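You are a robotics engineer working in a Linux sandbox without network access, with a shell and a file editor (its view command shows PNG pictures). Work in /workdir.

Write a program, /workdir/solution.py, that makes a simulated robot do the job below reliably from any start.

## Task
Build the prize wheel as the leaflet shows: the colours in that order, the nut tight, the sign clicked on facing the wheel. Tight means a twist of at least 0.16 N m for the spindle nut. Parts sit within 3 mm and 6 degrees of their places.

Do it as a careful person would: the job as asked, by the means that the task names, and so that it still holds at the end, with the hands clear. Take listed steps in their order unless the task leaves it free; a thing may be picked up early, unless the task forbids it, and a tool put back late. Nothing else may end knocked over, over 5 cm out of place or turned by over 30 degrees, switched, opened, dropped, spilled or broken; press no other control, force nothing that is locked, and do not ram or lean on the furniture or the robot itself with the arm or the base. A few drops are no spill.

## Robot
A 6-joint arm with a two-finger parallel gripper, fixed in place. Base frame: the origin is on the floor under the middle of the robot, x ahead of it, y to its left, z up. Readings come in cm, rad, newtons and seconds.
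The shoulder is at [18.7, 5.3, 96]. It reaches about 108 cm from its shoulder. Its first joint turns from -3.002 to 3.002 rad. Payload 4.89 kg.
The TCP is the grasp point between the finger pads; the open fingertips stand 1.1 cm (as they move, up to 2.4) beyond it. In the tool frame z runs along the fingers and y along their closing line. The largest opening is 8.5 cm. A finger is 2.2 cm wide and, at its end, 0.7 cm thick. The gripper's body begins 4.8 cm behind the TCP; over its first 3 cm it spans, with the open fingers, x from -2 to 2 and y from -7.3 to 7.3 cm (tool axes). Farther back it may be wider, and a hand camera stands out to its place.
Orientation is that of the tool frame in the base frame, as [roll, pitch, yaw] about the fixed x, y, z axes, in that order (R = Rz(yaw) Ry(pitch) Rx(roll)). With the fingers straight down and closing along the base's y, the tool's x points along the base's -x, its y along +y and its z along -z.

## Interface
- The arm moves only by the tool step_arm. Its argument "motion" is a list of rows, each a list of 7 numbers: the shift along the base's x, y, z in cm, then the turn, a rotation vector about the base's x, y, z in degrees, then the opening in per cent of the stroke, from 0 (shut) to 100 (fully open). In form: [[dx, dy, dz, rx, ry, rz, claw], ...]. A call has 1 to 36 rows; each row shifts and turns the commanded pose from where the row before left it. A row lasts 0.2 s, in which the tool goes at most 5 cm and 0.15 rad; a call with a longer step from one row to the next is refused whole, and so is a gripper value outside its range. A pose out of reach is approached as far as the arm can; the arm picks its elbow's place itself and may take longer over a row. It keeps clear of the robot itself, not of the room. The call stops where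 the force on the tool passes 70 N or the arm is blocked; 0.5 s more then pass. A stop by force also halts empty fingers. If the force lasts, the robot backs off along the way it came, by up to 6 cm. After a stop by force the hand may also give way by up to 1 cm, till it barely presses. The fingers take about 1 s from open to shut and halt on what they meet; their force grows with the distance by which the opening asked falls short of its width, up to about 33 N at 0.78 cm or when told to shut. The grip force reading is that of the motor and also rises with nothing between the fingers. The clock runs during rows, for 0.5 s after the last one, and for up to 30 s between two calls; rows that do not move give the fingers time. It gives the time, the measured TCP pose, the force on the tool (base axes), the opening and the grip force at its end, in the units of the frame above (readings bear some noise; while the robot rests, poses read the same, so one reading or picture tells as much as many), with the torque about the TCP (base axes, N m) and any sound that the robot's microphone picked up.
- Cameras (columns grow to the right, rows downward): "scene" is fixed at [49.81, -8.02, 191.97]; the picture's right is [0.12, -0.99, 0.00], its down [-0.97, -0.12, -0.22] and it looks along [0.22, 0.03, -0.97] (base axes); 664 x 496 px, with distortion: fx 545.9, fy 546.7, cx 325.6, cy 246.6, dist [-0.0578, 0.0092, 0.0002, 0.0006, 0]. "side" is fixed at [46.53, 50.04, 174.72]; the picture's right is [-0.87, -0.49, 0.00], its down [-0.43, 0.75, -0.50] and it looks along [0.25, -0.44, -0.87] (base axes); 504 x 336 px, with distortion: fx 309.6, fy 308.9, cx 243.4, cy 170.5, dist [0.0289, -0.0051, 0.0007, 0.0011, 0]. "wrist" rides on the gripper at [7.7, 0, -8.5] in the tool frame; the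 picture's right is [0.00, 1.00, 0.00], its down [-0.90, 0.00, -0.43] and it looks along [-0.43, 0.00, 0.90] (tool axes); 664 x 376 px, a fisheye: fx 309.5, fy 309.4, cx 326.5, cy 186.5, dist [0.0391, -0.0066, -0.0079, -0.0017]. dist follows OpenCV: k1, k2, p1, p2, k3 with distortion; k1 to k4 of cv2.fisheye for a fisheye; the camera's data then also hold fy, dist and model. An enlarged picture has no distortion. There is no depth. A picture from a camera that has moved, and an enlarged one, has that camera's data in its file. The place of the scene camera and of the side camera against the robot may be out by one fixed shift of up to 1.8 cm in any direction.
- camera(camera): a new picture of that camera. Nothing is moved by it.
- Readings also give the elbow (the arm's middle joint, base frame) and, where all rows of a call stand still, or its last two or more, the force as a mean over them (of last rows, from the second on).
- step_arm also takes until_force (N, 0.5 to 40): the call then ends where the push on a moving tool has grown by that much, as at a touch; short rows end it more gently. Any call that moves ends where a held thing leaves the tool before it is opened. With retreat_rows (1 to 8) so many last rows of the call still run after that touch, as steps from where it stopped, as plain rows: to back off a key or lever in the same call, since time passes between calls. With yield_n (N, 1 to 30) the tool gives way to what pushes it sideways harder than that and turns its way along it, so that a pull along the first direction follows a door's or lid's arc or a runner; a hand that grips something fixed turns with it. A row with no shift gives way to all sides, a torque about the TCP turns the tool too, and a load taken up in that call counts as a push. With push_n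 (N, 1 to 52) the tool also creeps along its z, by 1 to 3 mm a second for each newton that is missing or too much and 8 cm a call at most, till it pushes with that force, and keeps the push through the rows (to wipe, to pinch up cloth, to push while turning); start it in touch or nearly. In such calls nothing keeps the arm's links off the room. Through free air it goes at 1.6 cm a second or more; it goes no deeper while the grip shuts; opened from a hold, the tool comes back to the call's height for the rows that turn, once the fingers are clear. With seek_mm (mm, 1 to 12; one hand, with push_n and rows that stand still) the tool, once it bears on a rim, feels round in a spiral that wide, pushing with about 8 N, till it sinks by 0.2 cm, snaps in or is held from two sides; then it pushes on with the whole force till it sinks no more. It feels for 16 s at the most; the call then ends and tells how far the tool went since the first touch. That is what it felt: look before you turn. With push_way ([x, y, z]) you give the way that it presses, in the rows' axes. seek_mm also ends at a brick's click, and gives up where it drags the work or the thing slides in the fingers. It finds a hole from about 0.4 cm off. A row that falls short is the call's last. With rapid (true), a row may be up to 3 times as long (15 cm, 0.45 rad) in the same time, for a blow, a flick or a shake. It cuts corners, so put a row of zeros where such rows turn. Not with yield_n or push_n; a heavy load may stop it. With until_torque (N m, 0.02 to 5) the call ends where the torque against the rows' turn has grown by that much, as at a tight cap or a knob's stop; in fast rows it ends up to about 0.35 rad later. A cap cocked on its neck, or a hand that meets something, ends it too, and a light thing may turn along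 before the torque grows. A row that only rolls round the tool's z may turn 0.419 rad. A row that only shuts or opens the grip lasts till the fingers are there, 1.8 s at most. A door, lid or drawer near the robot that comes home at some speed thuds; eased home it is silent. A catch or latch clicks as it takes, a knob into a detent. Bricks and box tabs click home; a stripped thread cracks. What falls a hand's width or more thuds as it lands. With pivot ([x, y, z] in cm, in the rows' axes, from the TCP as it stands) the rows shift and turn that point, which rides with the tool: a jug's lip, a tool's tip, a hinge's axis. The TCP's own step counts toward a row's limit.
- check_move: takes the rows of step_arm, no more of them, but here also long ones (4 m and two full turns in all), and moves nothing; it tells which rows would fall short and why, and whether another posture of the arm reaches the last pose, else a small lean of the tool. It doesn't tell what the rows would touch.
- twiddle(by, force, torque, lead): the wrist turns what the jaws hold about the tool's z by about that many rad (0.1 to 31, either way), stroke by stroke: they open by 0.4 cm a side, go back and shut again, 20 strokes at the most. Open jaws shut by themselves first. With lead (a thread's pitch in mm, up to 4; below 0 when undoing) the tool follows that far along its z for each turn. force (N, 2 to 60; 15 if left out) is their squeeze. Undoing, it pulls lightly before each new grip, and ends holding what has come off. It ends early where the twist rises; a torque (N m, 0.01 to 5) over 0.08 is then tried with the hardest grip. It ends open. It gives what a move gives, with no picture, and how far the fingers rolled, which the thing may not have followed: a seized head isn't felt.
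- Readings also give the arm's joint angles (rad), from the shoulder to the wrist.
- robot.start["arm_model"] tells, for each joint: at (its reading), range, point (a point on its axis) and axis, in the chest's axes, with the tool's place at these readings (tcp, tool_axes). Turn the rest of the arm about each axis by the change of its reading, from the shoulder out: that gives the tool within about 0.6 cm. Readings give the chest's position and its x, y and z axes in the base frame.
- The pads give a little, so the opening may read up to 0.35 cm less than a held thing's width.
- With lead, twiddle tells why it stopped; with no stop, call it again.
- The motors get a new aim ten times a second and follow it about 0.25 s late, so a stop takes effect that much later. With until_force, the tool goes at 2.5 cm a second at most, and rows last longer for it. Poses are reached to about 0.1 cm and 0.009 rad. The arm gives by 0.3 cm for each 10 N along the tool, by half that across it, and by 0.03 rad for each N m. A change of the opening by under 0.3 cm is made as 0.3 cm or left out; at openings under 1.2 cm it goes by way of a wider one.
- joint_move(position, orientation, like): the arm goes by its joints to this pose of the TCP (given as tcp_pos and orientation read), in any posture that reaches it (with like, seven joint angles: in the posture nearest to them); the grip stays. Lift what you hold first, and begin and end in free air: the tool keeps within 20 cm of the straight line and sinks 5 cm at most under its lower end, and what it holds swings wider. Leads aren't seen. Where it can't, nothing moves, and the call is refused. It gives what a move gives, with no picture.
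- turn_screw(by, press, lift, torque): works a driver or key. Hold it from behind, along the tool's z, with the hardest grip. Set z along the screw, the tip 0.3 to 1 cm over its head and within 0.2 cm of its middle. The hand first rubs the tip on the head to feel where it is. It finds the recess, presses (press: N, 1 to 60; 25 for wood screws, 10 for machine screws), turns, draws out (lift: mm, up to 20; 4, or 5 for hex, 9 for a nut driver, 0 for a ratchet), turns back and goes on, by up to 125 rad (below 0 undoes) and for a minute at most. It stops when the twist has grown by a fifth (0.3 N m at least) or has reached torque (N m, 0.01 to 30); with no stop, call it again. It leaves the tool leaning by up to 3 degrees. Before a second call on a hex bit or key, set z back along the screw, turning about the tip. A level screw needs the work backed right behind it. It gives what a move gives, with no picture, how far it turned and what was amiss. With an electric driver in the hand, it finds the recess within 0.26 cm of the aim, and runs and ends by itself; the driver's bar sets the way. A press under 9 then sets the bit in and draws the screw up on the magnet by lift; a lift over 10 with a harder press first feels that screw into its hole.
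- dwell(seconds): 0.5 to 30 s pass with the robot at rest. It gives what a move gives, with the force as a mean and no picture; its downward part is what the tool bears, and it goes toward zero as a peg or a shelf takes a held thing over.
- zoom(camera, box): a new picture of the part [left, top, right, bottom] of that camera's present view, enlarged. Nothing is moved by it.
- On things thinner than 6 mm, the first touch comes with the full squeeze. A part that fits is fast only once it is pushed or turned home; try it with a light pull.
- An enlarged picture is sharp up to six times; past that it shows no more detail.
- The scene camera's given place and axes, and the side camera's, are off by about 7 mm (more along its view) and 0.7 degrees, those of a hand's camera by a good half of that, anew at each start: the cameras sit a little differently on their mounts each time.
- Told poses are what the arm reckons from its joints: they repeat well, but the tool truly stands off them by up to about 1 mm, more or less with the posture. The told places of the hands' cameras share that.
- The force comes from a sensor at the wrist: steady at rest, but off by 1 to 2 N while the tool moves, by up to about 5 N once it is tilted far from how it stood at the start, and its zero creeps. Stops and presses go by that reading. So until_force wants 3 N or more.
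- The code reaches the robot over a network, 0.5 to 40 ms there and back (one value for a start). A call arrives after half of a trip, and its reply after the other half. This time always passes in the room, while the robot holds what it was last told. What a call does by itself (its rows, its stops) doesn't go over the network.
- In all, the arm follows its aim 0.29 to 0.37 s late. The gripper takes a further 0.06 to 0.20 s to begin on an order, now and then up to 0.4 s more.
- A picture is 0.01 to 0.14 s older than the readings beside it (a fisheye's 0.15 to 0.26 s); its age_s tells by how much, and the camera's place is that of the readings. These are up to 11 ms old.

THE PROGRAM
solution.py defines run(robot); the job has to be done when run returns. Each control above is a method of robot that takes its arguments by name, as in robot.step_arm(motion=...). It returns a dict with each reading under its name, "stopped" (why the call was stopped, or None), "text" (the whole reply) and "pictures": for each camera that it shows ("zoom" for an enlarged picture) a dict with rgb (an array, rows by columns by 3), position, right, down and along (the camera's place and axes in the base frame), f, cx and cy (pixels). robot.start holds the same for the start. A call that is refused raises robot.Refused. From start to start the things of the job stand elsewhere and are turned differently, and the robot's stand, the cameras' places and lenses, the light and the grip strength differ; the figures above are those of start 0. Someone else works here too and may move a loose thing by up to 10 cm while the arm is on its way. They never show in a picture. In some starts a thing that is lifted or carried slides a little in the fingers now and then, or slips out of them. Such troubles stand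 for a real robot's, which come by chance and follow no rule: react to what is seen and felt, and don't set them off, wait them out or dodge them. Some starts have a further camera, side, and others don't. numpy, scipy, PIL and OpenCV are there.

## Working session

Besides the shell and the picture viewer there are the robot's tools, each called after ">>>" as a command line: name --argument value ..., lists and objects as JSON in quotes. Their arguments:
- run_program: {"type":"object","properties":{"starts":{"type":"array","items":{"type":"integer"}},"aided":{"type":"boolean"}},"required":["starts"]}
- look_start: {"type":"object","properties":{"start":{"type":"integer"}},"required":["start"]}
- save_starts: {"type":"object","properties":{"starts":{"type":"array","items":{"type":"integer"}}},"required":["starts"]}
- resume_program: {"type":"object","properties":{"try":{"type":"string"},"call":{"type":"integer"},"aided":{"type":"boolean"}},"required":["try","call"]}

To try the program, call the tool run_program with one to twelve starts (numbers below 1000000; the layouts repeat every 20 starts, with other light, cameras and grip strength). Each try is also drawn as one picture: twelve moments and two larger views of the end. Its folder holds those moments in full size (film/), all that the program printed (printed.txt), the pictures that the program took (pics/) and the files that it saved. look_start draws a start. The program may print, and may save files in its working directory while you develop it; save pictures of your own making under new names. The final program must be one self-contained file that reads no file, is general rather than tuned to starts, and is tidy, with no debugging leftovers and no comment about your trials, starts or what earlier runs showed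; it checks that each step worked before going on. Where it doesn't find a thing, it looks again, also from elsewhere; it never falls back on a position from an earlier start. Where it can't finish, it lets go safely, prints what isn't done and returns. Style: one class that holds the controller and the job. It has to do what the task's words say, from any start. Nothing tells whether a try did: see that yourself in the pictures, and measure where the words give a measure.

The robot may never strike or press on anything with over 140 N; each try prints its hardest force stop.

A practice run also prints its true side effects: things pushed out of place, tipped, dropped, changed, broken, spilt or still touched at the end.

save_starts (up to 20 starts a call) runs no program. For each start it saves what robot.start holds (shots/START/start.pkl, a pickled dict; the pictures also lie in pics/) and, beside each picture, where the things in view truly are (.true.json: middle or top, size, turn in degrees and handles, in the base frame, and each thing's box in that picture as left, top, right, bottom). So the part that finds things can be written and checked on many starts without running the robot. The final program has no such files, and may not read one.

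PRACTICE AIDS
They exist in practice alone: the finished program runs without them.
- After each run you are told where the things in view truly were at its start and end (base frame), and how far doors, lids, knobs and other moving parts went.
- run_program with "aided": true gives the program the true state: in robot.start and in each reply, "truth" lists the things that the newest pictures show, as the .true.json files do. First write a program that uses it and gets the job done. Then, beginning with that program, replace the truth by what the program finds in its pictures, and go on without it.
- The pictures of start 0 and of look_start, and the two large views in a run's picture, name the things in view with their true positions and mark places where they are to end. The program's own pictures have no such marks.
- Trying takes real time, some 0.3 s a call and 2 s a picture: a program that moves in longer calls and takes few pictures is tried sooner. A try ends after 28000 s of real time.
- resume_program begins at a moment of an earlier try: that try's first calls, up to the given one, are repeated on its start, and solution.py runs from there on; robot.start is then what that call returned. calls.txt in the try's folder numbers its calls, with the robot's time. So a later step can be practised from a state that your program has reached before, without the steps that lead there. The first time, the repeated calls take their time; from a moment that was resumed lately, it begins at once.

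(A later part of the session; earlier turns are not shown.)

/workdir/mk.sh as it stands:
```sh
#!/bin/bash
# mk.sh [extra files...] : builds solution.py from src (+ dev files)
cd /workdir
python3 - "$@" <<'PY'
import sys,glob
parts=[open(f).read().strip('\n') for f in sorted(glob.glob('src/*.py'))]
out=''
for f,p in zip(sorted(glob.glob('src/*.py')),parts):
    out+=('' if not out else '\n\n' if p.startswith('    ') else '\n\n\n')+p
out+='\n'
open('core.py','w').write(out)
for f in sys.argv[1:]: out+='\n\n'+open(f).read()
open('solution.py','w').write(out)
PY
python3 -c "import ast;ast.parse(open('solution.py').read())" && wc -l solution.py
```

```bash
cd /workdir && cat src/10_geometry.py src/20_models.py src/30_vision.py
```

```text
"""Builds the prize wheel that the leaflet shows.

Every part has a 3-D model whose edges are fitted to pictures. A part is found, gripped, measured
again in the fingers, put in its place under force control and then checked by camera.
Lengths are in cm, and poses are 4 x 4 matrices in the base frame unless their name says otherwise.
"""
import itertools

import cv2
import numpy as np
from scipy.optimize import least_squares, linear_sum_assignment
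from scipy.spatial.transform import Rotation

X, Y, Z = np.eye(3)
FINGERS_DOWN = np.diag([-1.0, 1.0, -1.0, 1.0])


# ---------------------------------------------------------------- poses and solids

def frame(place=(0, 0, 0), turn=(0, 0, 0)):
    pose = np.eye(4)
    pose[:3, :3] = cv2.Rodrigues(np.array(turn, float))[0]
    pose[:3, 3] = place
    return pose


def turned(axis, degrees):
    return frame(turn=np.radians(degrees) * axis)


def inverse(pose):
    result = np.eye(4)
    result[:3, :3] = pose[:3, :3].T
    result[:3, 3] = -pose[:3, :3].T @ pose[:3, 3]
    return result


def apply(pose, points):
    return np.asarray(points, float) @ pose[:3, :3].T + pose[:3, 3]


def shifted(pose, by):
    return frame(by) @ pose


def unit(vectors):
    return vectors / np.maximum(np.linalg.norm(vectors, axis=-1, keepdims=True), 1e-12)


def turn_between(first, second):
    """Rotation vector, in base axes, that takes the first pose's axes to the second's."""
    return Rotation.from_matrix(second[:3, :3] @ first[:3, :3].T).as_rotvec()


def angle(first, second):
    return np.degrees(np.arccos(np.clip(first @ second, -1, 1)))


def tilt(pose):
    return angle(pose[:3, 2], Z)


def heading(vector):
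    return np.degrees(np.arctan2(vector[1], vector[0]))


def wrapped(degrees, period=360.0):
    return (degrees + period / 2) % period - period / 2


def nudged(pose, step, pivot):
    """The pose shifted by step[:3] and turned by step[3:] about the pivot."""
    return frame(pivot + step[:3], step[3:]) @ frame(-pivot) @ pose


def aligned(pose, direction, pivot):
    """The pose turned about the pivot, the shortest way, till its z axis has the direction."""
    turn = unit(np.cross(pose[:3, 2], direction)) * np.radians(angle(pose[:3, 2], direction))
    return nudged(pose, np.r_[0, 0, 0, turn], pivot)


def circle(radius, sides=40, at=(0, 0)):
    a = np.arange(sides) * 2 * np.pi / sides
    return np.c_[np.cos(a), np.sin(a)] * radius + at


def rectangle(width, length, at=(0, 0)):
    return np.array([[-width, -length], [width, -length], [width, length], [-width, length]]) / 2 + at


def arc(radius, start, end, count):
    a = np.radians(np.linspace(start, end, count))
    return radius * np.c_[np.cos(a), np.sin(a)]


def prism(outline, low, high, step, rims=(0, 1), sides=True, solid=True, pose=np.eye(4)):
    """A convex prism: samples of its edges, and its faces as planes.

    An edge sample is a row of place, direction and the normals of the two faces that meet there;
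    the normals are zero where the edge is sharp, and so shows from every side.
    """
    corners = np.asarray(outline, float)
    spans = np.roll(corners, -1, 0) - corners
    ends = np.r_[0, np.cumsum(np.linalg.norm(spans, axis=1))]
    along = np.c_[unit(spans), np.zeros(len(spans))]
    normals = np.cross(along, Z)
    count = max(12, int(ends[-1] / step))
    run = (np.arange(count) + 0.5) / count * ends[-1]
    side = np.searchsorted(ends, run) - 1
    rim = corners[side] + along[side, :2] * (run - ends[side])[:, None]
    rows = [np.c_[rim, np.full(count, (low, high)[k]), along[side], np.zeros((count, 6))] for k in rims]
    if sides:
        count = max(1, int((high - low) / step))
        for k, corner in enumerate(corners):
            faces = np.r_[normals[k - 1], normals[k]] * (normals[k - 1] @ normals[k] > 0.85)
            rows += [np.r_[corner, low + (j + 0.5) / count * (high - low), Z, faces][None] for j in range(count)]
    hull = np.vstack([np.c_[corners, np.full(len(corners), z)] for z in (low, high)])
    planes = np.vstack([np.c_[normals, (normals[:, :2] * corners).sum(1)], [0, 0, 1, high], [0, 0, -1, -low]])
    middle = (hull.min(0) + hull.max(0)) / 2
    solids = [(planes, middle, np.linalg.norm(hull - middle, axis=1).max(), hull)] if solid else []
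    return placed({'edges': np.vstack(rows + [np.zeros((0, 12))]), 'solids': solids}, pose)


def line(outline, height, step, pose=np.eye(4)):
    """The edge samples of a flat, closed line such as the rim of a hole."""
    return prism(outline, height, height, step, rims=(1,), sides=False, solid=False, pose=pose)


def placed_solids(solids, pose):
    result = []
    for planes, middle, radius, hull in solids:
        normals = planes[:, :3] @ pose[:3, :3].T
        result.append((np.c_[normals, planes[:, 3] + normals @ pose[:3, 3]], apply(pose, middle), radius,
                       apply(pose, hull)))
    return result


def placed(shape, pose):
    """The shape's edges and solids, moved to the pose."""
    edges = (shape['edges'].reshape(-1, 3) @ pose[:3, :3].T).reshape(-1, 12)
    edges[:, :3] += pose[:3, 3]
    return {'edges': edges, 'solids': placed_solids(shape['solids'], pose)}


def joined(*pieces, **traits):
    """One shape made of the pieces, with its corner points, middle and radius."""
    solids = [solid for piece in pieces for solid in piece['solids']]
    hull = np.vstack([solid[3] for solid in solids])
    middle = (hull.min(0) + hull.max(0)) / 2
    return dict(edges=np.vstack([piece['edges'] for piece in pieces]), solids=solids, hull=hull, middle=middle,
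                radius=np.linalg.norm(hull - middle, axis=1).max(), **traits)


def distances(points, solids, within):
    """How far each point is from the nearest solid (a lower bound); 'within' where it is farther."""
    result = np.full(len(points), float(within))
    if solids:
        middles, radii = np.array([s[1] for s in solids]), np.array([s[2] for s in solids])
        rough = np.linalg.norm(points[:, None] - middles, axis=2) - radii
        for k in np.flatnonzero((rough < within).any(0)):
            planes = solids[k][0]
            result = np.minimum(result, np.maximum((points @ planes[:, :3].T - planes[:, 3]).max(1), rough[:, k]))
    return result


def ray_misses(points, eye, middles):
    """How far the lines of sight from the eye to the points pass from each of the middles."""
    rays, offsets = points - eye, middles - eye
    lengths = np.linalg.norm(rays, axis=1, keepdims=True)
    along = rays / lengths @ offsets.T
    near = np.clip(along, 0, lengths)
    return np.sqrt(np.maximum((offsets ** 2).sum(1) - 2 * along * near + near ** 2, 0))


def hidden(points, eye, solids, balls=None):
    """Which points lie behind one of the solids or balls, seen from the eye."""
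    result = np.zeros(len(points), bool)
    if balls is not None:
        result |= (ray_misses(points, eye, balls[:, :3]) < balls[:, 3] + 0.12).any(1)
    if solids:
        near = ray_misses(points, eye, np.array([s[1] for s in solids])) < [s[2] for s in solids]
        for k in np.flatnonzero(near.any(0)):
            planes, rows = solids[k][0], np.flatnonzero(near[:, k] & ~result)
            height = points[rows] @ planes[:, :3].T - planes[:, 3] + 0.03
            drop = height - (planes[:, :3] @ eye - planes[:, 3] + 0.03)
            crossing = height / np.where(np.abs(drop) < 1e-9, 1e-9, drop)
            enters = np.where(drop > -1e-9, crossing, 0).max(1, initial=0)
            result[rows] = enters < np.where(drop <= -1e-9, crossing, 1).min(1, initial=1)
    return result


# ---------------------------------------------------------------- the kit and the hand

# Each part's own frame stands as it does in the finished wheel: z up, y from the spindle to the post.
# rests: the turns in which a part can lie. period: the turn about z after which it looks the same.
# spots: points on its surface that show its colour. yaws: the headings to try, if not all.
# sure: the score from which it counts as seen, if not the usual one.
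UPRIGHT = np.eye(4)
RIM = joined(prism(circle(10.0, 96), 0, 1.12, 0.5, rims=(), sides=False), line(circle(10.0, 96), 1.17, 0.4),
             line(circle(9.58, 96), 1.17, 0.5))
PEG = joined(prism(circle(0.594, 24, (0, 7.81)), 0.79, 2.63, 0.15, rims=(0,)),
             line(circle(0.44, 24, (0, 7.81)), 2.77, 0.06))
COVER_FACES = joined(prism(circle(2.494, 64), 0, 2.0, 1, rims=(), sides=False), line(circle(0.63), 2.0, 0.08),
                     line(circle(2.18), 0, 0.2))
SHAPES = {
    'foot': joined(
        prism(np.vstack([arc(8.36, 136.3, 403.7, 50), [[1.96, 14.15], [-1.96, 14.15]]]), 0, 1.25, 0.4, sides=False),
        prism(circle(0.59, 24), 1.25, 6.42, 0.15), prism(circle(0.4, 24), 6.6, 7.7, 0.1, rims=()),
        line(circle(0.29), 7.82, 0.15), prism(rectangle(2.78, 2.78, (0, 12.34)), 1.25, 3.22, 0.2),
        line(rectangle(1.65, 1.65, (0, 12.34)), 3.22, 0.2),
        rests=[UPRIGHT], period=360, sure=0.42,
        spots=np.c_[np.vstack([circle(5.0, 12), [(x, y) for x in (-2.3, 2.3) for y in (11, 12)]]), np.full(16, 1.25)]),
    'wheel': joined(
        RIM, prism(circle(1.6), 1.12, 2.97, 0.2, rims=(1,)), line(circle(0.61), 2.97, 0.15),
        *[line(rectangle(0.24, 7.6, (0, 5.6)), 1.12, 0.5, turned(Z, 22.5 + 45 * k)) for k in range(8)],
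        rests=[UPRIGHT], period=45, spots=np.c_[circle(6.0, 8), np.full(8, 1.13)]),
    'collar': joined(
        prism(circle(1.594), 0, 1.6, 0.1), line(circle(0.63), 0, 0.1), line(circle(0.63), 1.6, 0.1),
        rests=[UPRIGHT, turned(X, 90)], period=0,
        spots=np.vstack([np.c_[circle(r, 12), np.full(12, z)] for r, z in ((1.1, 0), (1.6, 0.8), (1.1, 1.6))])),
    'cover': joined(
        COVER_FACES, prism(circle(2.494, 64), 0, 2.0, 0.14, solid=False),
        rests=[UPRIGHT, turned(X, 90)], period=0,
        spots=np.vstack([np.c_[circle(r, 12), np.full(12, z)] for r, z in ((1.6, 0), (2.5, 1.0), (1.6, 2.0))])),
    'nut': joined(
        prism(circle(1.402, 12), 0.4, 1.5, 0.08), prism(circle(0.8, 24), 0, 0.4, 0.08, rims=(0,)),
        line(circle(0.43), 0, 0.08), line(circle(0.43), 1.5, 0.08),
        rests=[UPRIGHT, turned(X, 90) @ turned(Z, 15)], period=30,
        spots=np.vstack([np.c_[circle(r, 12), np.full(12, z)] for r, z in ((1.1, 0.4), (1.4, 0.95), (0.9, 1.5))])),
    'post': joined(
        prism(rectangle(1.555, 1.555), 0, 5.97, 0.15), prism(rectangle(0.957, 0.957), 5.97, 8.55, 0.1),
        line(rectangle(1.555, 1.555), 0, 0.07),
        rests=[UPRIGHT, turned(X, 90)], period=90,
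        spots=np.vstack([np.c_[circle(0.79, 4), np.full(4, z)] for z in (2.5, 4.0, 5.5)] + [8.55 * Z])),
    'arrow': joined(
        prism(rectangle(2.42, 2.42), 0, 1.17, 0.12), line(rectangle(1.05, 1.05), 1.17, 0.1),
        prism([[0, -5.145], [1.197, -1.21], [-1.197, -1.21]], 0, 1.15, 0.12),
        rests=[UPRIGHT], period=360,
        spots=np.array([[x, y, z] for x, y in ((-0.85, 0), (0.85, 0), (0, 0.85), (0, -1.8), (0, -2.6), (0, -3.4))
                        for z in (0, 1.17)])),
    'sign': joined(
        prism(rectangle(2.42, 2.42), 0.02, 1.97, 0.15), prism(rectangle(6.945, 0.555), 2.0, 5.95, 0.15),
        rests=[UPRIGHT, turned(X, 103), turned(X, 125)], period=180,
        spots=np.array([[x, y, z] for x in (-2.9, 2.9) for y, z in ((-0.28, 2.5), (0.28, 2.5), (0, 5.95))]
                       + [[x, y, z] for x in (-0.6, 0.6)
                          for y, z in ((-1.21, 1), (1.21, 1), (-0.8, 1.97), (0.8, 1.97))])),
    'wedge': joined(
        prism(np.vstack([[[-0.553, 1.85], [0.553, 1.85]], arc(9.38, 68.7, 111.3, 12)]), 0, 0.79, 0.15), PEG,
        rests=[UPRIGHT], period=360,
        spots=np.array([[x * side, y, z] for x, y in ((0.3, 2.6), (0.5, 3.4), (0.3, 4.2), (2.2, 7.6), (2.5, 8.3),
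                                                      (1.6, 8.5)) for side in (-1, 1) for z in (0, 0.79)])),
    'board': joined(prism(rectangle(29.8, 23.85), 0, 0.9, 0.5, rims=(1,), sides=False),
                    rests=[UPRIGHT], period=180, yaws=range(-90, 90, 3),
                    spots=np.array([[x, y, 0.9] for x in np.linspace(-13.5, 13.5, 6) for y in (-10.7, 10.7)])),
    'leaflet': joined(
        prism(rectangle(41.6, 30.0, (0, 15.0)), -0.3, 0, 0.8, rims=(1,), sides=False),
        *[line(rectangle(9.9, 8.6, (x, y)), 0, 1.2) for x in (-15.0, -4.97, 5.07, 15.1) for y in (5.1, 13.85, 22.6)],
        line(circle(2.84, at=(15.2, 3.96)), 0, 0.3),
        rests=[turned(X, 60.75)], period=360, yaws=range(-126, -53, 3),
        spots=np.array([[x, y, 0] for x in (-19.2, -9.2, 0.9, 10.9) for y in (1.5, 10.3, 19.0)])),
}
POST_HOLDER, SIGN_PEG = np.array([-8.5, -9.75, 0.9]), np.array([13.25, 8.4, 0.9])
RACK = (prism(rectangle(2.75, 2.75, POST_HOLDER[:2]), 0.9, 2.45, 1)['solids']
        + prism(circle(0.5, 8, SIGN_PEG[:2]), 0.9, 2.3, 1)['solids'])
LEAFLET_PROP = prism([[-0.5, 30.0], [-0.5, 0.0], [26.0, 14.6]], -21, 21, 9, pose=turned(Y, 90))['solids']
COLOUR_DISC = np.array([15.2, 3.96, 0])

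WEDGES = ('red', 'orange', 'yellow', 'green', 'blue', 'pink', 'white', 'black')
TILES = list(itertools.product((48, 72, 96), range(-60, 61, 24)))
LEAFLET_TILES = list(itertools.product(range(76, 120, 12), range(-36, 37, 12)))
VIEW_PAIRS = (((-12, 0), (18, 0)), ((15, 80), (-12, 0)), ((15, -80), (-12, 0)), ((18, 0), (15, 80)))
CALIBRATION_VIEWS = ((-12, 0, 0), (-12, 0, -15), (-12, 0, 15), (18, 0, 0), (12, -75, 0), (-25, -80, 0), (-25, 80, 0),
                     (12, 75, 0))
BOARDS = ('wheel board', 'wedge board')
STROKE, FINGER_WIDTH = 8.5, 2.2

# Colours in the terms of tone(), then the spreads of hue and of lightness; metal mirrors what is near it.
TONES = {
    'red': (0.30, 0.155, -0.6, 0.035, 0.4), 'orange': (0.26, 0.26, -0.43, 0.035, 0.4),
    'yellow': (0.075, 0.275, -0.17, 0.035, 0.4), 'green': (-0.21, 0.065, -0.74, 0.04, 0.4),
    'blue': (-0.08, -0.26, -0.57, 0.04, 0.4), 'pink': (0.155, 0.015, -0.16, 0.035, 0.4),
    'white': (0.01, 0.015, 0.1, 0.03, 0.3), 'black': (0, -0.01, -1.1, 0.03, 0.4),
    'foot': (0, -0.01, -1.0, 0.03, 0.3), 'wheel': (0, 0, 0, 0.03, 0.3), 'nut': (0, 0, -1.15, 0.03, 0.4),
    'collar': (0.105, 0.29, -0.45, 0.04, 0.7), 'cover': (0, 0.01, -0.3, 0.06, 1.5),
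    'post': (0.02, 0.04, -0.3, 0.05, 1.0), 'arrow': (0.34, 0.18, -0.65, 0.04, 0.4),
    'sign': (0.085, 0.32, -0.33, 0.04, 0.6), 'board': (0.07, 0.125, -0.26, 0.04, 0.4),
    'leaflet': (0.01, 0.02, -0.12, 0.04, 0.5),
}


def kind(name):
    return 'wedge' if name in WEDGES else name.split()[-1]


def shape_of(name):
    return SHAPES[kind(name)]


def fingertip(gap):
    """How far the fingertips stand beyond the TCP at this opening."""
    return float(np.interp(gap, (0, 2.1, 3.46, 5.13, 6.84, 8.5), (2.42, 2.39, 2.29, 2.05, 1.69, 1.1)))


def hand_balls(gap):
    """The hand as balls (x, y, z, radius) in the tool frame."""
    tip, half = fingertip(gap), gap / 2
    balls = [(x, side * (half + 0.35), tip - back, 0.35) for back in np.arange(0.35, 3.7, 0.55)
             for x in (-0.75, -0.25, 0.25, 0.75) for side in (-1, 1)]
    for side in (-1, 1):
< truncated lines 310-421 >
...ure['down'], picture['along']]
    pose[:3, :3], pose[:3, 3] = Rotation.from_matrix(axes).as_matrix(), picture['position']
    return pose


def project(view, points):
    local = (points - view['camera'][:3, 3]) @ view['camera'][:3, :3]
    return local[..., :2] / np.maximum(local[..., 2:], 0.1) * view['f'] + view['centre']


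def inside(view, pixels, margin=3):
    return ((pixels > margin) & (pixels < np.array(view['image'].shape[1::-1]) - 1 - margin)).all(-1)


def sample(image, pixels):
    pixels = pixels.astype(np.float32)
    return cv2.remap(image, pixels[..., 0], pixels[..., 1], cv2.INTER_LINEAR, borderMode=cv2.BORDER_REPLICATE)


def seen_edges(shape, pose, view, others=(), whole=False):
    """Places and directions of the edge samples that the view should show."""
    eye, edges = view['camera'][:3, 3], shape['edges']
    own_eye = apply(inverse(pose), eye)
    sight = own_eye - edges[:, :3]
    edges = edges[(sight * edges[:, 6:9]).sum(1) * (sight * edges[:, 9:]).sum(1) <= 0]
    edges = edges[~hidden(edges[:, :3], own_eye, shape['solids'])]
    points, directions = apply(pose, edges[:, :3]), edges[:, 3:6] @ pose[:3, :3].T
    if whole:
        return points, directions
    shown = inside(view, project(view, points)) & ~hidden(points, eye, others, view['balls'])
    return points[shown], directions[shown]


def steps_across(view, pixels, normals, reach):
    """Offsets and strengths (0 to 1) of the four clearest steps of colour on each line."""
    offsets = np.arange(-reach - 2, reach + 3)
    lines = pixels[:, None] + offsets[:, None] * normals[:, None]
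    sideways = normals[:, None, ::-1] * [1, -1]
    profile = np.mean([sample(view['image'], lines + k * sideways) for k in (-4, -2, 0, 2, 4)], 0) + 12
    slope = np.linalg.norm(profile[:, 2:] - profile[:, :-2], axis=2)
    contrast = slope[:, 1:-1] / np.linalg.norm(cv2.blur(profile, (5, 1))[:, 2:-2], axis=2)
    peaks = contrast * ((slope[:, 1:-1] >= slope[:, :-2]) & (slope[:, 1:-1] > slope[:, 2:]))
    best, rows = np.argsort(-peaks, axis=1)[:, :4], np.arange(len(pixels))[:, None]
    before, top, after = (slope[rows, best + k] for k in range(3))
    exact = np.clip(0.5 * (before - after) / np.minimum(before - 2 * top + after, -1e-6), -0.5, 0.5)
    return best - reach + exact, np.clip((peaks[rows, best] - 0.012) / 0.05, 0, 1)


def measure_edges(shape, pose, view, others, pivot, blur):
    """For each edge sample in view: how a step of the pose moves it, and the picture's edges near it."""
    points, directions = seen_edges(shape, pose, view, others)
    if len(points) < 8:
        return None
    pixels = project(view, points)
    normals = unit(project(view, points + 0.01 * directions) - pixels)[:, ::-1] * [1, -1]
    axes = view['camera'][:3, :3]
    scales = view['f'] / ((points - view['camera'][:3, 3]) @ axes[:, 2])
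    slant = -(normals * (pixels - view['centre'])).sum(1) / view['f']
    gradient = np.c_[normals, slant] @ axes.T * scales[:, None]
    scale = np.median(scales)
    width = max(blur * scale, 0.8)
    offsets, strengths = steps_across(view, pixels, normals, int(2.5 * width) + 3)
    return np.c_[gradient, np.cross(points - pivot, gradient)], offsets, strengths, width, scale


def fit(shape, pose, views, freedom, blur=0.2, others=()):
    """Fits a shape's edges to the views, from a pose about twice 'blur' off at most.

    freedom: how far the pose may be off sideways, in height (cm), in tilt and in turn (degrees).
    Returns the pose, the share of its edges that each view confirms, and the fit's information matrix.
    """
    side, height, lean, turn = freedom
    prior = np.diag(np.r_[side, side, height, np.radians([lean, lean, turn])] ** -2.0)
    total, information = np.zeros(6), prior
    for blur in np.geomspace(blur, 0.02, 2 + int(2.2 * np.log(blur / 0.02))):
        pivot = apply(pose, shape['middle'])
        measured = [measure_edges(shape, pose, view, others, pivot, blur) for view in views]
        step = np.zeros(6)
        for _ in range(6):
            information, pull = prior.copy(), -prior @ total
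            for jacobian, offsets, strengths, width, scale in filter(None, measured):
                weights = strengths * np.exp(-0.5 * ((offsets - (jacobian @ step)[:, None]) / width) ** 2)
                weights /= (weights.sum(1, keepdims=True) + 0.15) * ((0.04 * scale) ** 2 + width ** 2)
                information += jacobian.T @ (jacobian * weights.sum(1)[:, None])
                pull += jacobian.T @ (weights * offsets).sum(1)
            step = np.linalg.solve(information, pull)
        pose, total = nudged(pose, step, pivot), total + step
    support = np.zeros(len(views))
    for k, found in enumerate(measured):
        if found:
            jacobian, offsets, strengths, _, scale = found
            close = np.exp(-0.5 * ((offsets - (jacobian @ step)[:, None]) / max(0.035 * scale, 1.0)) ** 2)
            support[k] = (np.sqrt(strengths) * close).max(1).sum() / max(len(offsets), 40)
    return pose, support, information


def tone(rgb, white):
    """Colour as red against green, yellow against blue, and lightness, all against the bare table."""
    red, green, blue = np.moveaxis((rgb + 4.0) / (white + 4.0), -1, 0)
    total = red + green + blue
    return np.stack([(red - green) / total, (red + green - 2 * blue) / total / 2, np.log(total / 3)], -1)


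def unlikeness(name, rgb, white):
    """How unlike the named thing's colour these are, in squared spreads. Saturation counts for little."""
    *hue, lightness, hue_spread, spread = TONES[name.split()[-1]]
    tones, hue = tone(rgb, white), np.array(hue)
    strength = np.clip(tones[..., :2] @ hue / (hue @ hue + 1e-9), 0.7, 1.4)
    off = np.linalg.norm(tones[..., :2] - strength[..., None] * hue, axis=-1)
    return (off / hue_spread) ** 2 + ((tones[..., 2] - lightness) / spread) ** 2


def colour_at(view, points):
    """The median colour of the view at these points."""
    return np.median(sample(view['image'], project(view, points)[None])[0], axis=0)


def shown_spots(shape, pose, eye):
    """The shape's colour spots that can be seen from the eye, weighted by how squarely they face it."""
    spots, solids, own_eye = shape['spots'], shape['solids'], apply(inverse(pose), eye)
    normals = unit(np.transpose([distances(spots + step, solids, 1) - distances(spots - step, solids, 1)
                                 for step in 0.05 * np.eye(3)]))
    weights = np.maximum((normals * unit(own_eye - spots)).sum(1), 0) ** 2 * ~hidden(spots, own_eye, solids)
    return apply(pose, spots), weights


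def colour_match(name, pose, view, others=()):
    """From 0 to 1, how well the view shows the named thing's colour at this pose."""
    eye = view['camera'][:3, 3]
    spots, weights = shown_spots(shape_of(name), pose, eye)
    pixels = project(view, spots)
    weights = weights * (inside(view, pixels) & ~hidden(spots, eye, others, view['balls']))
    if view['white'] is None:
        return 1.0
    if weights.sum() < 0.1:
        return 0.6
    off = unlikeness(name, sample(view['image'], pixels[None])[0], view['white'])
    return min(1.0, 1.15 * np.average(1 / (1 + (off / 7) ** 2), weights=weights))


def resting(shape, rest, spot, yaw):
    """The pose of a shape that lies in this rest with its middle above the spot."""
    pose = turned(Z, yaw) @ rest
    return shifted(pose, spot - np.r_[apply(pose, shape['middle'])[:2], apply(pose, shape['hull'])[:, 2].min()])


def lowered(shape, pose, eye, floor):
    """The pose moved along the line of sight till the shape's lowest point has the floor's height."""
    sight = apply(pose, shape['middle']) - eye
    return shifted(pose, sight * (floor - apply(pose, shape['hull'])[:, 2].min()) / sight[2])


def flattened(name, view, spot, cell, size):
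    """The view laid onto a level grid round the spot, as edge directions and likeness of colour."""
    grid = np.arange(-size, size + 1) * cell
    ground = np.stack([*np.meshgrid(spot[0] + grid, spot[1] + grid), np.full((len(grid),) * 2, spot[2])], -1)
    pixels = project(view, ground)
    flat = sum(sample(view['image'], project(view, ground + 0.3 * cell * np.array([x, y, 0])))
               for x in (-1, 1) for y in (-1, 1)) / 4
    shown = inside(view, pixels)
    light = np.linalg.norm(cv2.blur(flat, (3, 3)) + 12, axis=2, keepdims=True)
    across, down = (cv2.Sobel(flat, -1, k, 1 - k, scale=0.25) / light for k in (1, 0))
    moments = [cv2.GaussianBlur(m.sum(2) * shown, (0, 0), 1.1)
               for m in (down ** 2 - across ** 2, -2 * across * down, down ** 2 + across ** 2)]
    colour = shown * (1.0 if view['white'] is None else np.exp(-unlikeness(name, flat, view['white']) / 4))
    strength = moments[2] + 0.0012
    return np.dstack([moments[0] / strength, moments[1] / strength, colour]).astype(np.float32)


def attitudes(shape):
    """Turns, about 26 degrees apart, in which a shape that has fallen may lie or lean. A broad one only leans."""
    leans = (0, 22, 45, 68, 90, 115, 140, 162, 180) if shape['radius'] < 8 else (0, 10, 20, 32)
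    return [turned(X, lean) @ turned(Z, spin) for lean in leans for spin in
            np.linspace(0, shape['period'], 1 + int(shape['period'] / 27 * np.sin(np.radians(lean))), endpoint=False)]


def search(name, shape, view, spot, half):
    """Scored poses in which a shape may rest within 'half' of the spot: its outline is slid over the view."""
    cell = float(np.clip(shape['radius'] / 24, 0.12, 0.4))
    size, border = int(half / cell), int(min(1.5 * shape['radius'] + 1, 34) / cell)
    centre = spot + (12.0 if name == 'leaflet' else 1.0) * Z
    field = flattened(name, view, centre, cell, size + border)
    if cv2.blur(field[..., 2], (7, 7))[border // 2:-border // 2, border // 2:-border // 2].max() < 0.35:
        return []
    eye, found = view['camera'][:3, 3], []

    def on_grid(points):
        return (eye + (points - eye) * (centre[2] - eye[2]) / (points[:, 2:] - eye[2]) - centre)[:, :2] / cell

    for rest in shape['rests']:
        period = shape['period'] if abs(rest[2, 2]) > 0.99 else 360
        for yaw in shape.get('yaws', np.arange(0, max(period, 1), 7.5 if shape['radius'] > 4 else 15)):
            pose = resting(shape, rest, spot, yaw)
            points, directions = seen_edges(shape, pose, view, whole=True)
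            spots, weights = shown_spots(shape, pose, eye)
            points, ahead, spots = map(on_grid, (points, points + 0.01 * directions, spots))
            along = unit(ahead - points)
            template = np.zeros((2 * border + 1, 2 * border + 1, 3), np.float32)
            layers = ((points, along[:, 0] ** 2 - along[:, 1] ** 2), (points, 2 * along.prod(1)),
                      (spots, 0.4 * weights / (weights.mean() + 1e-6)))
            for k, (where, value) in enumerate(layers):
                columns, rows = np.clip(np.rint(where).astype(int) + border, 0, 2 * border).T
                np.add.at(template[..., k], (rows, columns), value / max(len(where), 1))
            scores = cv2.matchTemplate(field, template, cv2.TM_CCORR)
            for _ in range(2):
                _, score, _, at = cv2.minMaxLoc(scores)
                found.append((score, shifted(pose, np.r_[(np.array(at) - size) * cell, 0])))
                cv2.circle(scores, at, int(0.6 * shape['radius'] / cell), -1, -1)
    return found


def distinct(found, shape, count, degrees=25):
    """The best few of the scored poses that aren't near copies of a better one."""
    kept = []
    for entry in sorted(found, key=lambda entry: -entry[0]):
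        middle = apply(entry[1], shape['middle'])
        if not any(np.linalg.norm(middle - apply(other[1], shape['middle'])) < max(1.0, 0.25 * shape['radius'])
                   and mismatch(shape, entry[1], other[1])[1] < degrees for other in kept):
            kept.append(entry)
            if len(kept) == count:
                break
    return kept


def mismatch(shape, pose, goal):
    """How far a pose is from the goal in cm and in degrees, but for turns that leave the shape the same."""
    distance = np.linalg.norm(apply(pose, shape['middle']) - apply(goal, shape['middle']))
    lean = angle(pose[:3, 2], goal[:3, 2])
    if not shape['period']:
        return distance, lean
    turn = heading((inverse(goal) @ aligned(pose, goal[:3, 2], pose[:3, 3]))[:3, 0])
    return distance, max(lean, abs(wrapped(turn, shape['period'])))


def lettering(view, pose):
    """The share of thin, dark strokes on the face of the sign's plate that the view shows."""
    side = np.sign(apply(inverse(pose), view['camera'][:3, 3])[1])
    across, up = np.meshgrid(np.arange(-3.1, 3.1, 0.05), np.arange(2.4, 5.5, 0.05))
    face = sample(view['image'], project(view, apply(pose, np.dstack([across, 0 * up + 0.28 * side, up]))))
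    strokes = cv2.morphologyEx(np.log(face[..., :2].mean(2) + 5), cv2.MORPH_BLACKHAT, np.ones((11, 11)))
    return np.mean(strokes > 0.4)


def sector_colours(view, leaflet, paper):
    """The colours of the leaflet's view from above, clockwise from the pointer, and how unlike the worst one is."""
    costs = []
    for sector in range(8):
        spots = [COLOUR_DISC + apply(turned(Z, turn - 45 * sector), radius * Y)
                 for turn in (-14, -10, 10, 14) for radius in (1.7, 2.1, 2.5)]
        rgb = colour_at(view, apply(leaflet, spots))
        costs.append([np.sqrt(unlikeness(colour, rgb, paper)) for colour in WEDGES])
    sectors, colours = linear_sum_assignment(costs)
    return [WEDGES[k] for k in colours], np.array(costs)[sectors, colours].max()


def hand_eye(shape, pose, views):
    """Finds the wrist camera's error from several views of a shape; returns it and the shape's pose."""
    error = np.eye(4)
    for blur in (0.45, 0.1):
        fits = []
        for view in views:
            camera = view['camera'] @ error
            seen, support, information = fit(shape, pose, [dict(view, camera=camera)], (2, 2, 4, 6), blur)
            if support[0] > 0.45:
                spread = np.linalg.inv(information) + np.diag([0.02] * 3 + [0.001] * 3) ** 2
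                fits.append((view['camera'], inverse(camera) @ seen, np.linalg.cholesky(np.linalg.inv(spread)).T))
        if len(fits) < 4:
            raise RuntimeError('the wrist camera could not be calibrated')

        def residuals(values):
            lens, true = frame(values[:3], values[3:6]), nudged(pose, values[6:], pose[:3, 3])
            result = [values[:6] / [0.5, 0.5, 0.5, 0.01, 0.01, 0.01]]
            for camera, local, weight in fits:
                seen = camera @ lens @ local
                shift = apply(true, shape['middle']) - apply(seen, shape['middle'])
                result.append(weight @ np.r_[shift, turn_between(seen, true)])
            return np.concatenate(result)

        values = least_squares(residuals, np.zeros(12), loss='soft_l1', f_scale=2).x
        error, pose = frame(values[:3], values[3:6]), nudged(pose, values[6:], pose[:3, 3])
    return error, pose
```

```bash
cd /workdir && ./mk.sh dev.py && cat src/40_arm.py
```

```text
1782 solution.py
class PrizeWheelBuilder:
    """Controls the robot and does the job."""

    def __init__(self, robot):
        self.robot = robot
        self.reading = robot.start
        self.aim = self.tool()      # the commanded tool pose
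        self.claw = 100.0           # the commanded opening, in per cent
        self.table = 75.0           # a common table height, till the survey has measured it
        self.poses = {}             # where each thing was last seen
        self.seats = {}             # for each fitted part: its carrier, and its pose in the carrier's frame
        self.fixtures = []          # the solids of the post's holder and the sign's peg
        self.order = []             # the colours on the leaflet
        self.held = None            # the part in the fingers
        self.grasp = None           # the tool's pose in that part's frame
        self.width = 0.0            # that part's width between the pads
        self.failed_grasps = []
        self.fastened = set()       # the nut once it is tight, the sign once it has clicked
        self.unsure = False         # whether the part in work may have fallen
        self.sides = itertools.cycle(VIEW_PAIRS)
        self.white = {'scene': None, 'wrist': None}
        self.mount = inverse(self.aim) @ camera_pose(robot.start['pictures']['wrist'])
        self.lens_error = {'scene': np.eye(4), 'wrist': np.eye(4)}
        arm = robot.start['arm_model']
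        points, axes = np.array(arm['point']), np.array(arm['axis'])
        self.limits = np.array(arm['range'])[[0, 1, 3, 4, 5, 6]]
        self.shoulder = points[0] + robot.start['chest position']
        self.links = [np.linalg.norm(np.cross(points[b] - points[a], axes[1])) for a, b in ((1, 3), (3, 4), (4, 6))]
        self.links[2] = abs((points[6] - points[4]) @ axes[5])
        self.side_offset = (points[6] - points[0]) @ axes[1]
        self.hand_length = (arm['tcp'] - points[5]) @ axes[6]

    # ------------------------------------------------------------ where things are

    def where(self, name):
        if name == self.held:
            return self.tool() @ inverse(self.grasp)
        if name in self.seats:
            carrier, seat = self.seats[name]
            return self.where(carrier) @ seat
        return self.poses[name]

    def middle(self, name):
        return apply(self.where(name), shape_of(name)['middle'])

    def solids(self, without=()):
        """Everything that is known to stand on the table."""
        result = list(self.fixtures)
        for name in self.poses:
            if name != self.held and name not in without:
                own = shape_of(name)['solids'] + (LEAFLET_PROP if name == 'leaflet' else [])
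                result += placed_solids(own, self.where(name))
        return result

    # ------------------------------------------------------------ the arm

    def tool(self):
        pose = frame(self.reading['tcp_pos'])
        pose[:3, :3] = Rotation.from_euler('xyz', self.reading['orientation']).as_matrix()
        return pose

    def gap(self):
        return self.reading['finger_gap']

    def posture(self, pose, slack=0.0):
        """Joint angles for a tool pose and the arm's wrist as balls, or None out of easy reach."""
        upper, fore, link = self.links
        wrist = pose[:3, 3] - self.hand_length * pose[:3, 2] - self.shoulder
        if np.hypot(*wrist[:2]) < self.side_offset + 5:
            return None
        swing = np.arctan2(wrist[1], wrist[0]) - np.arcsin(self.side_offset / np.hypot(*wrist[:2]))
        plane = frame(turn=swing * Z)
        rest = (plane.T @ pose @ FINGERS_DOWN)[:3, :3]
        pitch, roll = np.arctan2(rest[0, 2], rest[2, 2]), np.arctan2(rest[1, 0], rest[1, 1])
        lean = -np.arcsin(rest[1, 2])
        ahead, left = plane[:3, 0], plane[:3, 1]
        bend = wrist - link * (np.cos(pitch) * ahead - np.sin(pitch) * Z)
        out, up = bend @ ahead, bend[2]
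        cosine = (out ** 2 + up ** 2 - upper ** 2 - fore ** 2) / (2 * upper * fore)
        if abs(cosine) > np.cos(0.26 - slack) or abs(lean) > 1.2:
            return None
        elbow = np.arccos(cosine)
        lift = np.arctan2(out, up) - np.arctan2(fore * np.sin(elbow), upper + fore * cosine)
        joints = np.array([swing, lift, elbow, lift + elbow - pitch, np.pi / 2 - lean, -roll])
        if (np.abs(joints - self.limits.mean(1)) > np.ptp(self.limits, axis=1) / 2 - 0.15 + slack).any():
            return None
        if swing < -1.85 - slack or (swing > 0.3 and lift < -0.22 - slack):
            # Here the arm would meet the robot's own body.
            return None
        end = bend - self.side_offset * left
        back = -(np.sin(lift + elbow) * ahead + np.cos(lift + elbow) * Z)
        middles = [wrist, wrist - 2 * pose[:3, 2], bend, (bend + end) / 2, end, end + 9 * back, end + 18 * back]
        return joints, np.c_[middles + self.shoulder, np.full(len(middles), 6.0)]

    @staticmethod
    def orientation(joints):
        """The tool's axes at these joint angles."""
        swing, lift, elbow, bend, lean, roll = joints
        return (frame(turn=swing * Z) @ frame(turn=(lift + elbow - bend) * Y) @ frame(turn=(np.pi / 2 - lean) * X)
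                @ frame(turn=-roll * Z) @ FINGERS_DOWN)

    def clearance(self, pose, gap, solids, slack=0.0, load=None):
        """The room round the hand, the arm and a load at a tool pose; -9 out of reach."""
        posture = self.posture(pose, slack)
        if posture is None:
            return -9.0
        balls = np.vstack([hand_balls(gap), CAMERA_BALLS] + ([] if load is None else [load]))
        balls[:, :3] = apply(pose, balls[:, :3])
        balls = np.vstack([balls, posture[1]])
        room = np.minimum(distances(balls[:, :3], solids, 9), balls[:, 2] - self.table)
        return (room - balls[:, 3] - 0.5 * (balls[:, 3] > 1.8)).min()

    def note(self, reply):
        """Takes in a call's readings; notices the sign's click and a part that has left the fingers."""
        self.reading = reply
        if self.held == 'sign' and 'snap' in str(reply.get('heard')):
            self.fastened.add('sign')
        if self.held and self.gap() < max(0.6 * self.width, self.width - 1.2):
            name, pose, self.held, self.aim = self.held, self.where(self.held), None, self.tool()
            lowest = apply(pose, shape_of(name)['hull'])[:, 2].min()
            self.poses[name] = shifted(pose, (self.floor_under(pose[:3, 3], [name]) - lowest) * Z)
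            raise RuntimeError(f'the {name} has slipped out of the fingers')
        return reply

    def move(self, poses, pace=4.5, rest=2, **options):
        """Moves the tool straight from pose to pose, at most 'pace' cm a row. Returns why it stopped early."""
        rows, aim = [], self.aim
        for pose in poses:
            length, turn = np.linalg.norm(pose[:3, 3] - aim[:3, 3]), np.linalg.norm(turn_between(aim, pose))
            for left in range(int(np.ceil(max(length / pace, turn / min(0.14, 0.1 * pace)) - 0.002)), 0, -1):
                row = np.round(np.r_[pose[:3, 3] - aim[:3, 3], np.degrees(turn_between(aim, pose))] / left, 2)
                aim = nudged(aim, np.r_[row[:3], np.radians(row[3:])], aim[:3, 3])
                rows.append([*row.tolist(), self.claw])
        rows += [[0, 0, 0, 0, 0, 0, self.claw]] * rest
        for first in range(0, len(rows), 36):
            reply = self.note(self.robot.step_arm(motion=rows[first:first + 36], **options))
            if reply['stopped'] or 'out of reach' in reply['text']:
                self.aim = self.tool()
                return reply['stopped'] or 'out of reach'
        self.aim = aim
        lag = np.linalg.norm(aim[:3, 3] - self.reading['tcp_pos']) + 10 * np.linalg.norm(turn_between(aim, self.tool()))
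        if 'push_n' in options or lag > (0.2 if rest > 1 and not options else 2):
            self.aim = self.tool()
        return None

    def set_gap(self, gap):
        self.claw = float(np.clip(100 * gap / STROKE, 0, 100))
        self.move([], rest=1)

    def between(self, first, second):
        """Poses on the line between two, bent round the robot and turning the way that the wrist's joints allow."""
        ends = [self.posture(pose, 0.2) for pose in (first, second)]
        if None in ends:
            return None
        shift, change = second[:3, 3] - first[:3, 3], ends[1][0] - ends[0][0]
        turn = np.abs([change[0] - change[5], change[1] + change[2] - change[3], change[4]]).sum()
        count = int(np.ceil(max(np.linalg.norm(shift) / 2.2, turn / 0.13) - 1e-6))
        parts = np.linspace(0, 1, count + 1)
        outward = (first[:3, 3] + shift * parts[:, None] - self.shoulder) * [1, 1, 0]
        radii = np.linalg.norm(outward, axis=1, keepdims=True)
        bulges = unit(outward) * np.maximum(min(*radii[[0, -1], 0], 45) - radii, 0)
        return [shifted(self.orientation(ends[0][0] + change * part), first[:3, 3] + shift * part + bulge)
                for part, bulge in zip(parts, bulges)][1:]

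    def load_balls(self):
        """The held part as balls in the tool frame."""
        if not self.held:
            return None
        shape = shape_of(self.held)
        grid = np.array(list(itertools.product(*[np.linspace(low, high, 2 + int((high - low) / 1.1)) for low, high
                                                 in zip(shape['hull'].min(0), shape['hull'].max(0))])))
        points = np.vstack([grid[distances(grid, shape['solids'], 1) < 0.3], shape['hull'][::3]])
        return np.c_[apply(inverse(self.grasp), points), np.zeros(len(points))]

    def route(self, goal):
        """A clear way to a tool pose as a list of poses, or None. With a load it keeps as low as it can."""
        solids, load, gap, ends = self.solids(), self.load_balls(), self.gap(), [self.aim, goal]
        needs = [min(1.3, self.clearance(end, gap, solids, 0.2, load) - 0.15) for end in ends]

        def clear(pose):
            need = min(least + 0.25 * max(np.linalg.norm(pose[:3, 3] - end[:3, 3]) - 3, 0)
                       for least, end in zip(needs, ends))
            return self.clearance(pose, gap, solids, 0.1, load) >= min(need, 1.3)

        outward = [(end[:3, 3] - self.shoulder) * [1, 1, 0] for end in ends]
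        for tuck, veer in ((0, 0), (4, 0), (12, 0), (24, 0), (12, 60), (12, -60), (24, 45), (24, -45)):
            nearer = [shifted(end, -apply(turned(Z, veer), unit(out)) * np.clip(np.linalg.norm(out) - 48, 0, tuck))
                      for end, out in zip(ends, outward)]
            legs = [self.between(a, b) for a, b in zip([self.aim, *nearer], [*nearer, goal])]
            if None in legs:
                continue
            path = sum(legs, [self.aim])
            heights = np.array([pose[2, 3] for pose in path])
            slopes = 1.6 * np.maximum(np.abs(np.subtract.outer(*[range(len(path))] * 2)) - 1, 0)
            low = np.maximum((heights[[0, -1]] - slopes[:, [0, -1]]).max(1), heights.min()) if self.held else heights
            path = [shifted(pose, min(dip, 0) * Z) for pose, dip in zip(path, low - heights)]
            rises = [next((rise for rise in np.arange(0, 27, 0.75) if clear(shifted(pose, rise * Z))), 99)
                     for pose in path]
            path = [shifted(pose, rise * Z) for pose, rise in zip(path, (rises - slopes).max(1))]
            if max(rises) < 99 and all(map(clear, path)):
                return path + [goal]
        return None

    def travel(self, goal, rest=3):
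        """Goes to a tool pose through free air."""
        path = self.route(goal)
        if path is None:
            raise RuntimeError('there is no clear way for the arm')
        stopped = self.move(path, rest=rest)
        if stopped:
            self.move([], rest=4)
            raise RuntimeError(f'the arm was stopped: {stopped}')

    def stand_clear(self):
        """Takes the arm away from the work and out of the scene camera's view."""
        self.travel(turned(Z, -78) @ shifted(FINGERS_DOWN, [46, 0, self.table + 36]))
        return True

    # ------------------------------------------------------------ the cameras

    def wrist_camera(self, pose):
        return pose @ self.mount @ self.lens_error['wrist']

    def snapshot(self, spot, radius):
        """An enlarged wrist picture of the ball round the spot."""
        lens = self.robot.start['pictures']['wrist']
        local = apply(inverse(self.wrist_camera(self.tool())), spot)
        off_axis = np.arctan2(np.hypot(*local[:2]), local[2])
        off_centre = lens['f'] * off_axis * (1 + lens['dist'][0] * off_axis ** 2)
        half = np.clip(lens['f'] * np.arcsin(min(radius / np.linalg.norm(local), 0.7)), 50, None)
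        size = np.array(lens['rgb'].shape[1::-1])
        middle = np.clip(off_centre * unit(local[:2]) + [lens['cx'], lens['cy']], 20, size - 20)
        box = np.r_[np.maximum(middle - half, 0), np.minimum(middle + half, size)]
        picture = self.robot.zoom(camera='wrist', box=[int(value) for value in box])['pictures']['zoom']
        tool = camera_pose(picture) @ inverse(self.mount)
        balls = hand_balls(self.gap())
        balls[:, :3] = apply(tool, balls[:, :3])
        return dict(make_view(picture, self.wrist_camera(tool), self.white['wrist'], balls), tool=tool)

    def viewpoint(self, spot, distance, pitch=-12, yaw=0):
        """A tool pose in reach that has the wrist camera at about this distance from the spot, or None.

        At a pitch of -12 degrees the camera looks straight down; yaw counts from the way outward.
        """
        solids, load = self.solids(), self.load_balls()
        tall = [solid for solid in solids if solid[2] > 20 and solid[1][2] > self.table + 5]
        sight = self.mount[:3, :3] @ [0, -np.sin(0.23), np.cos(0.23)]
        options = itertools.product((0, 10, 20, 30, 42, 55), (0, -25, 25, -55, 55, -90, 90), (1, 1.25, 1.6))
        for lean, swing, far in sorted(options, key=lambda o: o[0] + 0.4 * abs(o[1]) + 50 * o[2]):
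            pose = turned(Z, heading(spot - self.shoulder) + yaw + swing) @ turned(Y, -pitch - lean) @ FINGERS_DOWN
            pose[:3, 3] = spot - pose[:3, :3] @ (far * distance * sight + self.mount[:3, 3])
            if (self.clearance(pose, self.gap(), solids, load=load) > 1.5
                    and not hidden(spot[None] + 1.5 * Z, self.wrist_camera(pose)[:3, 3], tall)[0] and self.route(pose)):
                return pose
        return None

    def look_at(self, spot, radius, distance, pitch=-12, yaw=0, aside=0):
        """Moves the wrist camera to face the spot, or a point aside of it, and takes a picture of the spot."""
        pose = self.viewpoint(spot + aside * unit(np.cross(Z, spot - self.shoulder)), distance, pitch, yaw)
        if pose is None:
            raise RuntimeError('there is no place to look from')
        self.travel(pose)
        return self.snapshot(spot, radius)

    def overview(self):
        """Joins enlarged pictures of the scene camera into one view of the whole table."""
        self.stand_clear()
        lens = self.robot.start['pictures']['scene']
        size, scale = np.array(lens['rgb'].shape[1::-1]), 2.8
        whole = {key: lens[key] * scale for key in ('f', 'cx', 'cy')}
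        canvas = np.zeros((*(size[::-1] * scale).astype(int), 3), np.uint8)
        for corner in itertools.product(range(3), repeat=2):
            box = np.r_[np.maximum(size * corner / 3 - 8, 0), np.minimum(size * (np.array(corner) + 1) / 3 + 8, size)]
            tile = self.robot.zoom(camera='scene', box=[int(value) for value in box])['pictures']['zoom']
            ratio = whole['f'] / tile['f']
            warp = np.c_[ratio * np.eye(2), [whole[key] - ratio * tile[key] for key in ('cx', 'cy')]]
            cv2.warpAffine(tile['rgb'], warp, canvas.shape[1::-1], canvas, cv2.INTER_LINEAR, cv2.BORDER_TRANSPARENT)
        return make_view(dict(whole, rgb=canvas), self.lens_error['scene'] @ camera_pose(lens), self.white['scene'])
```

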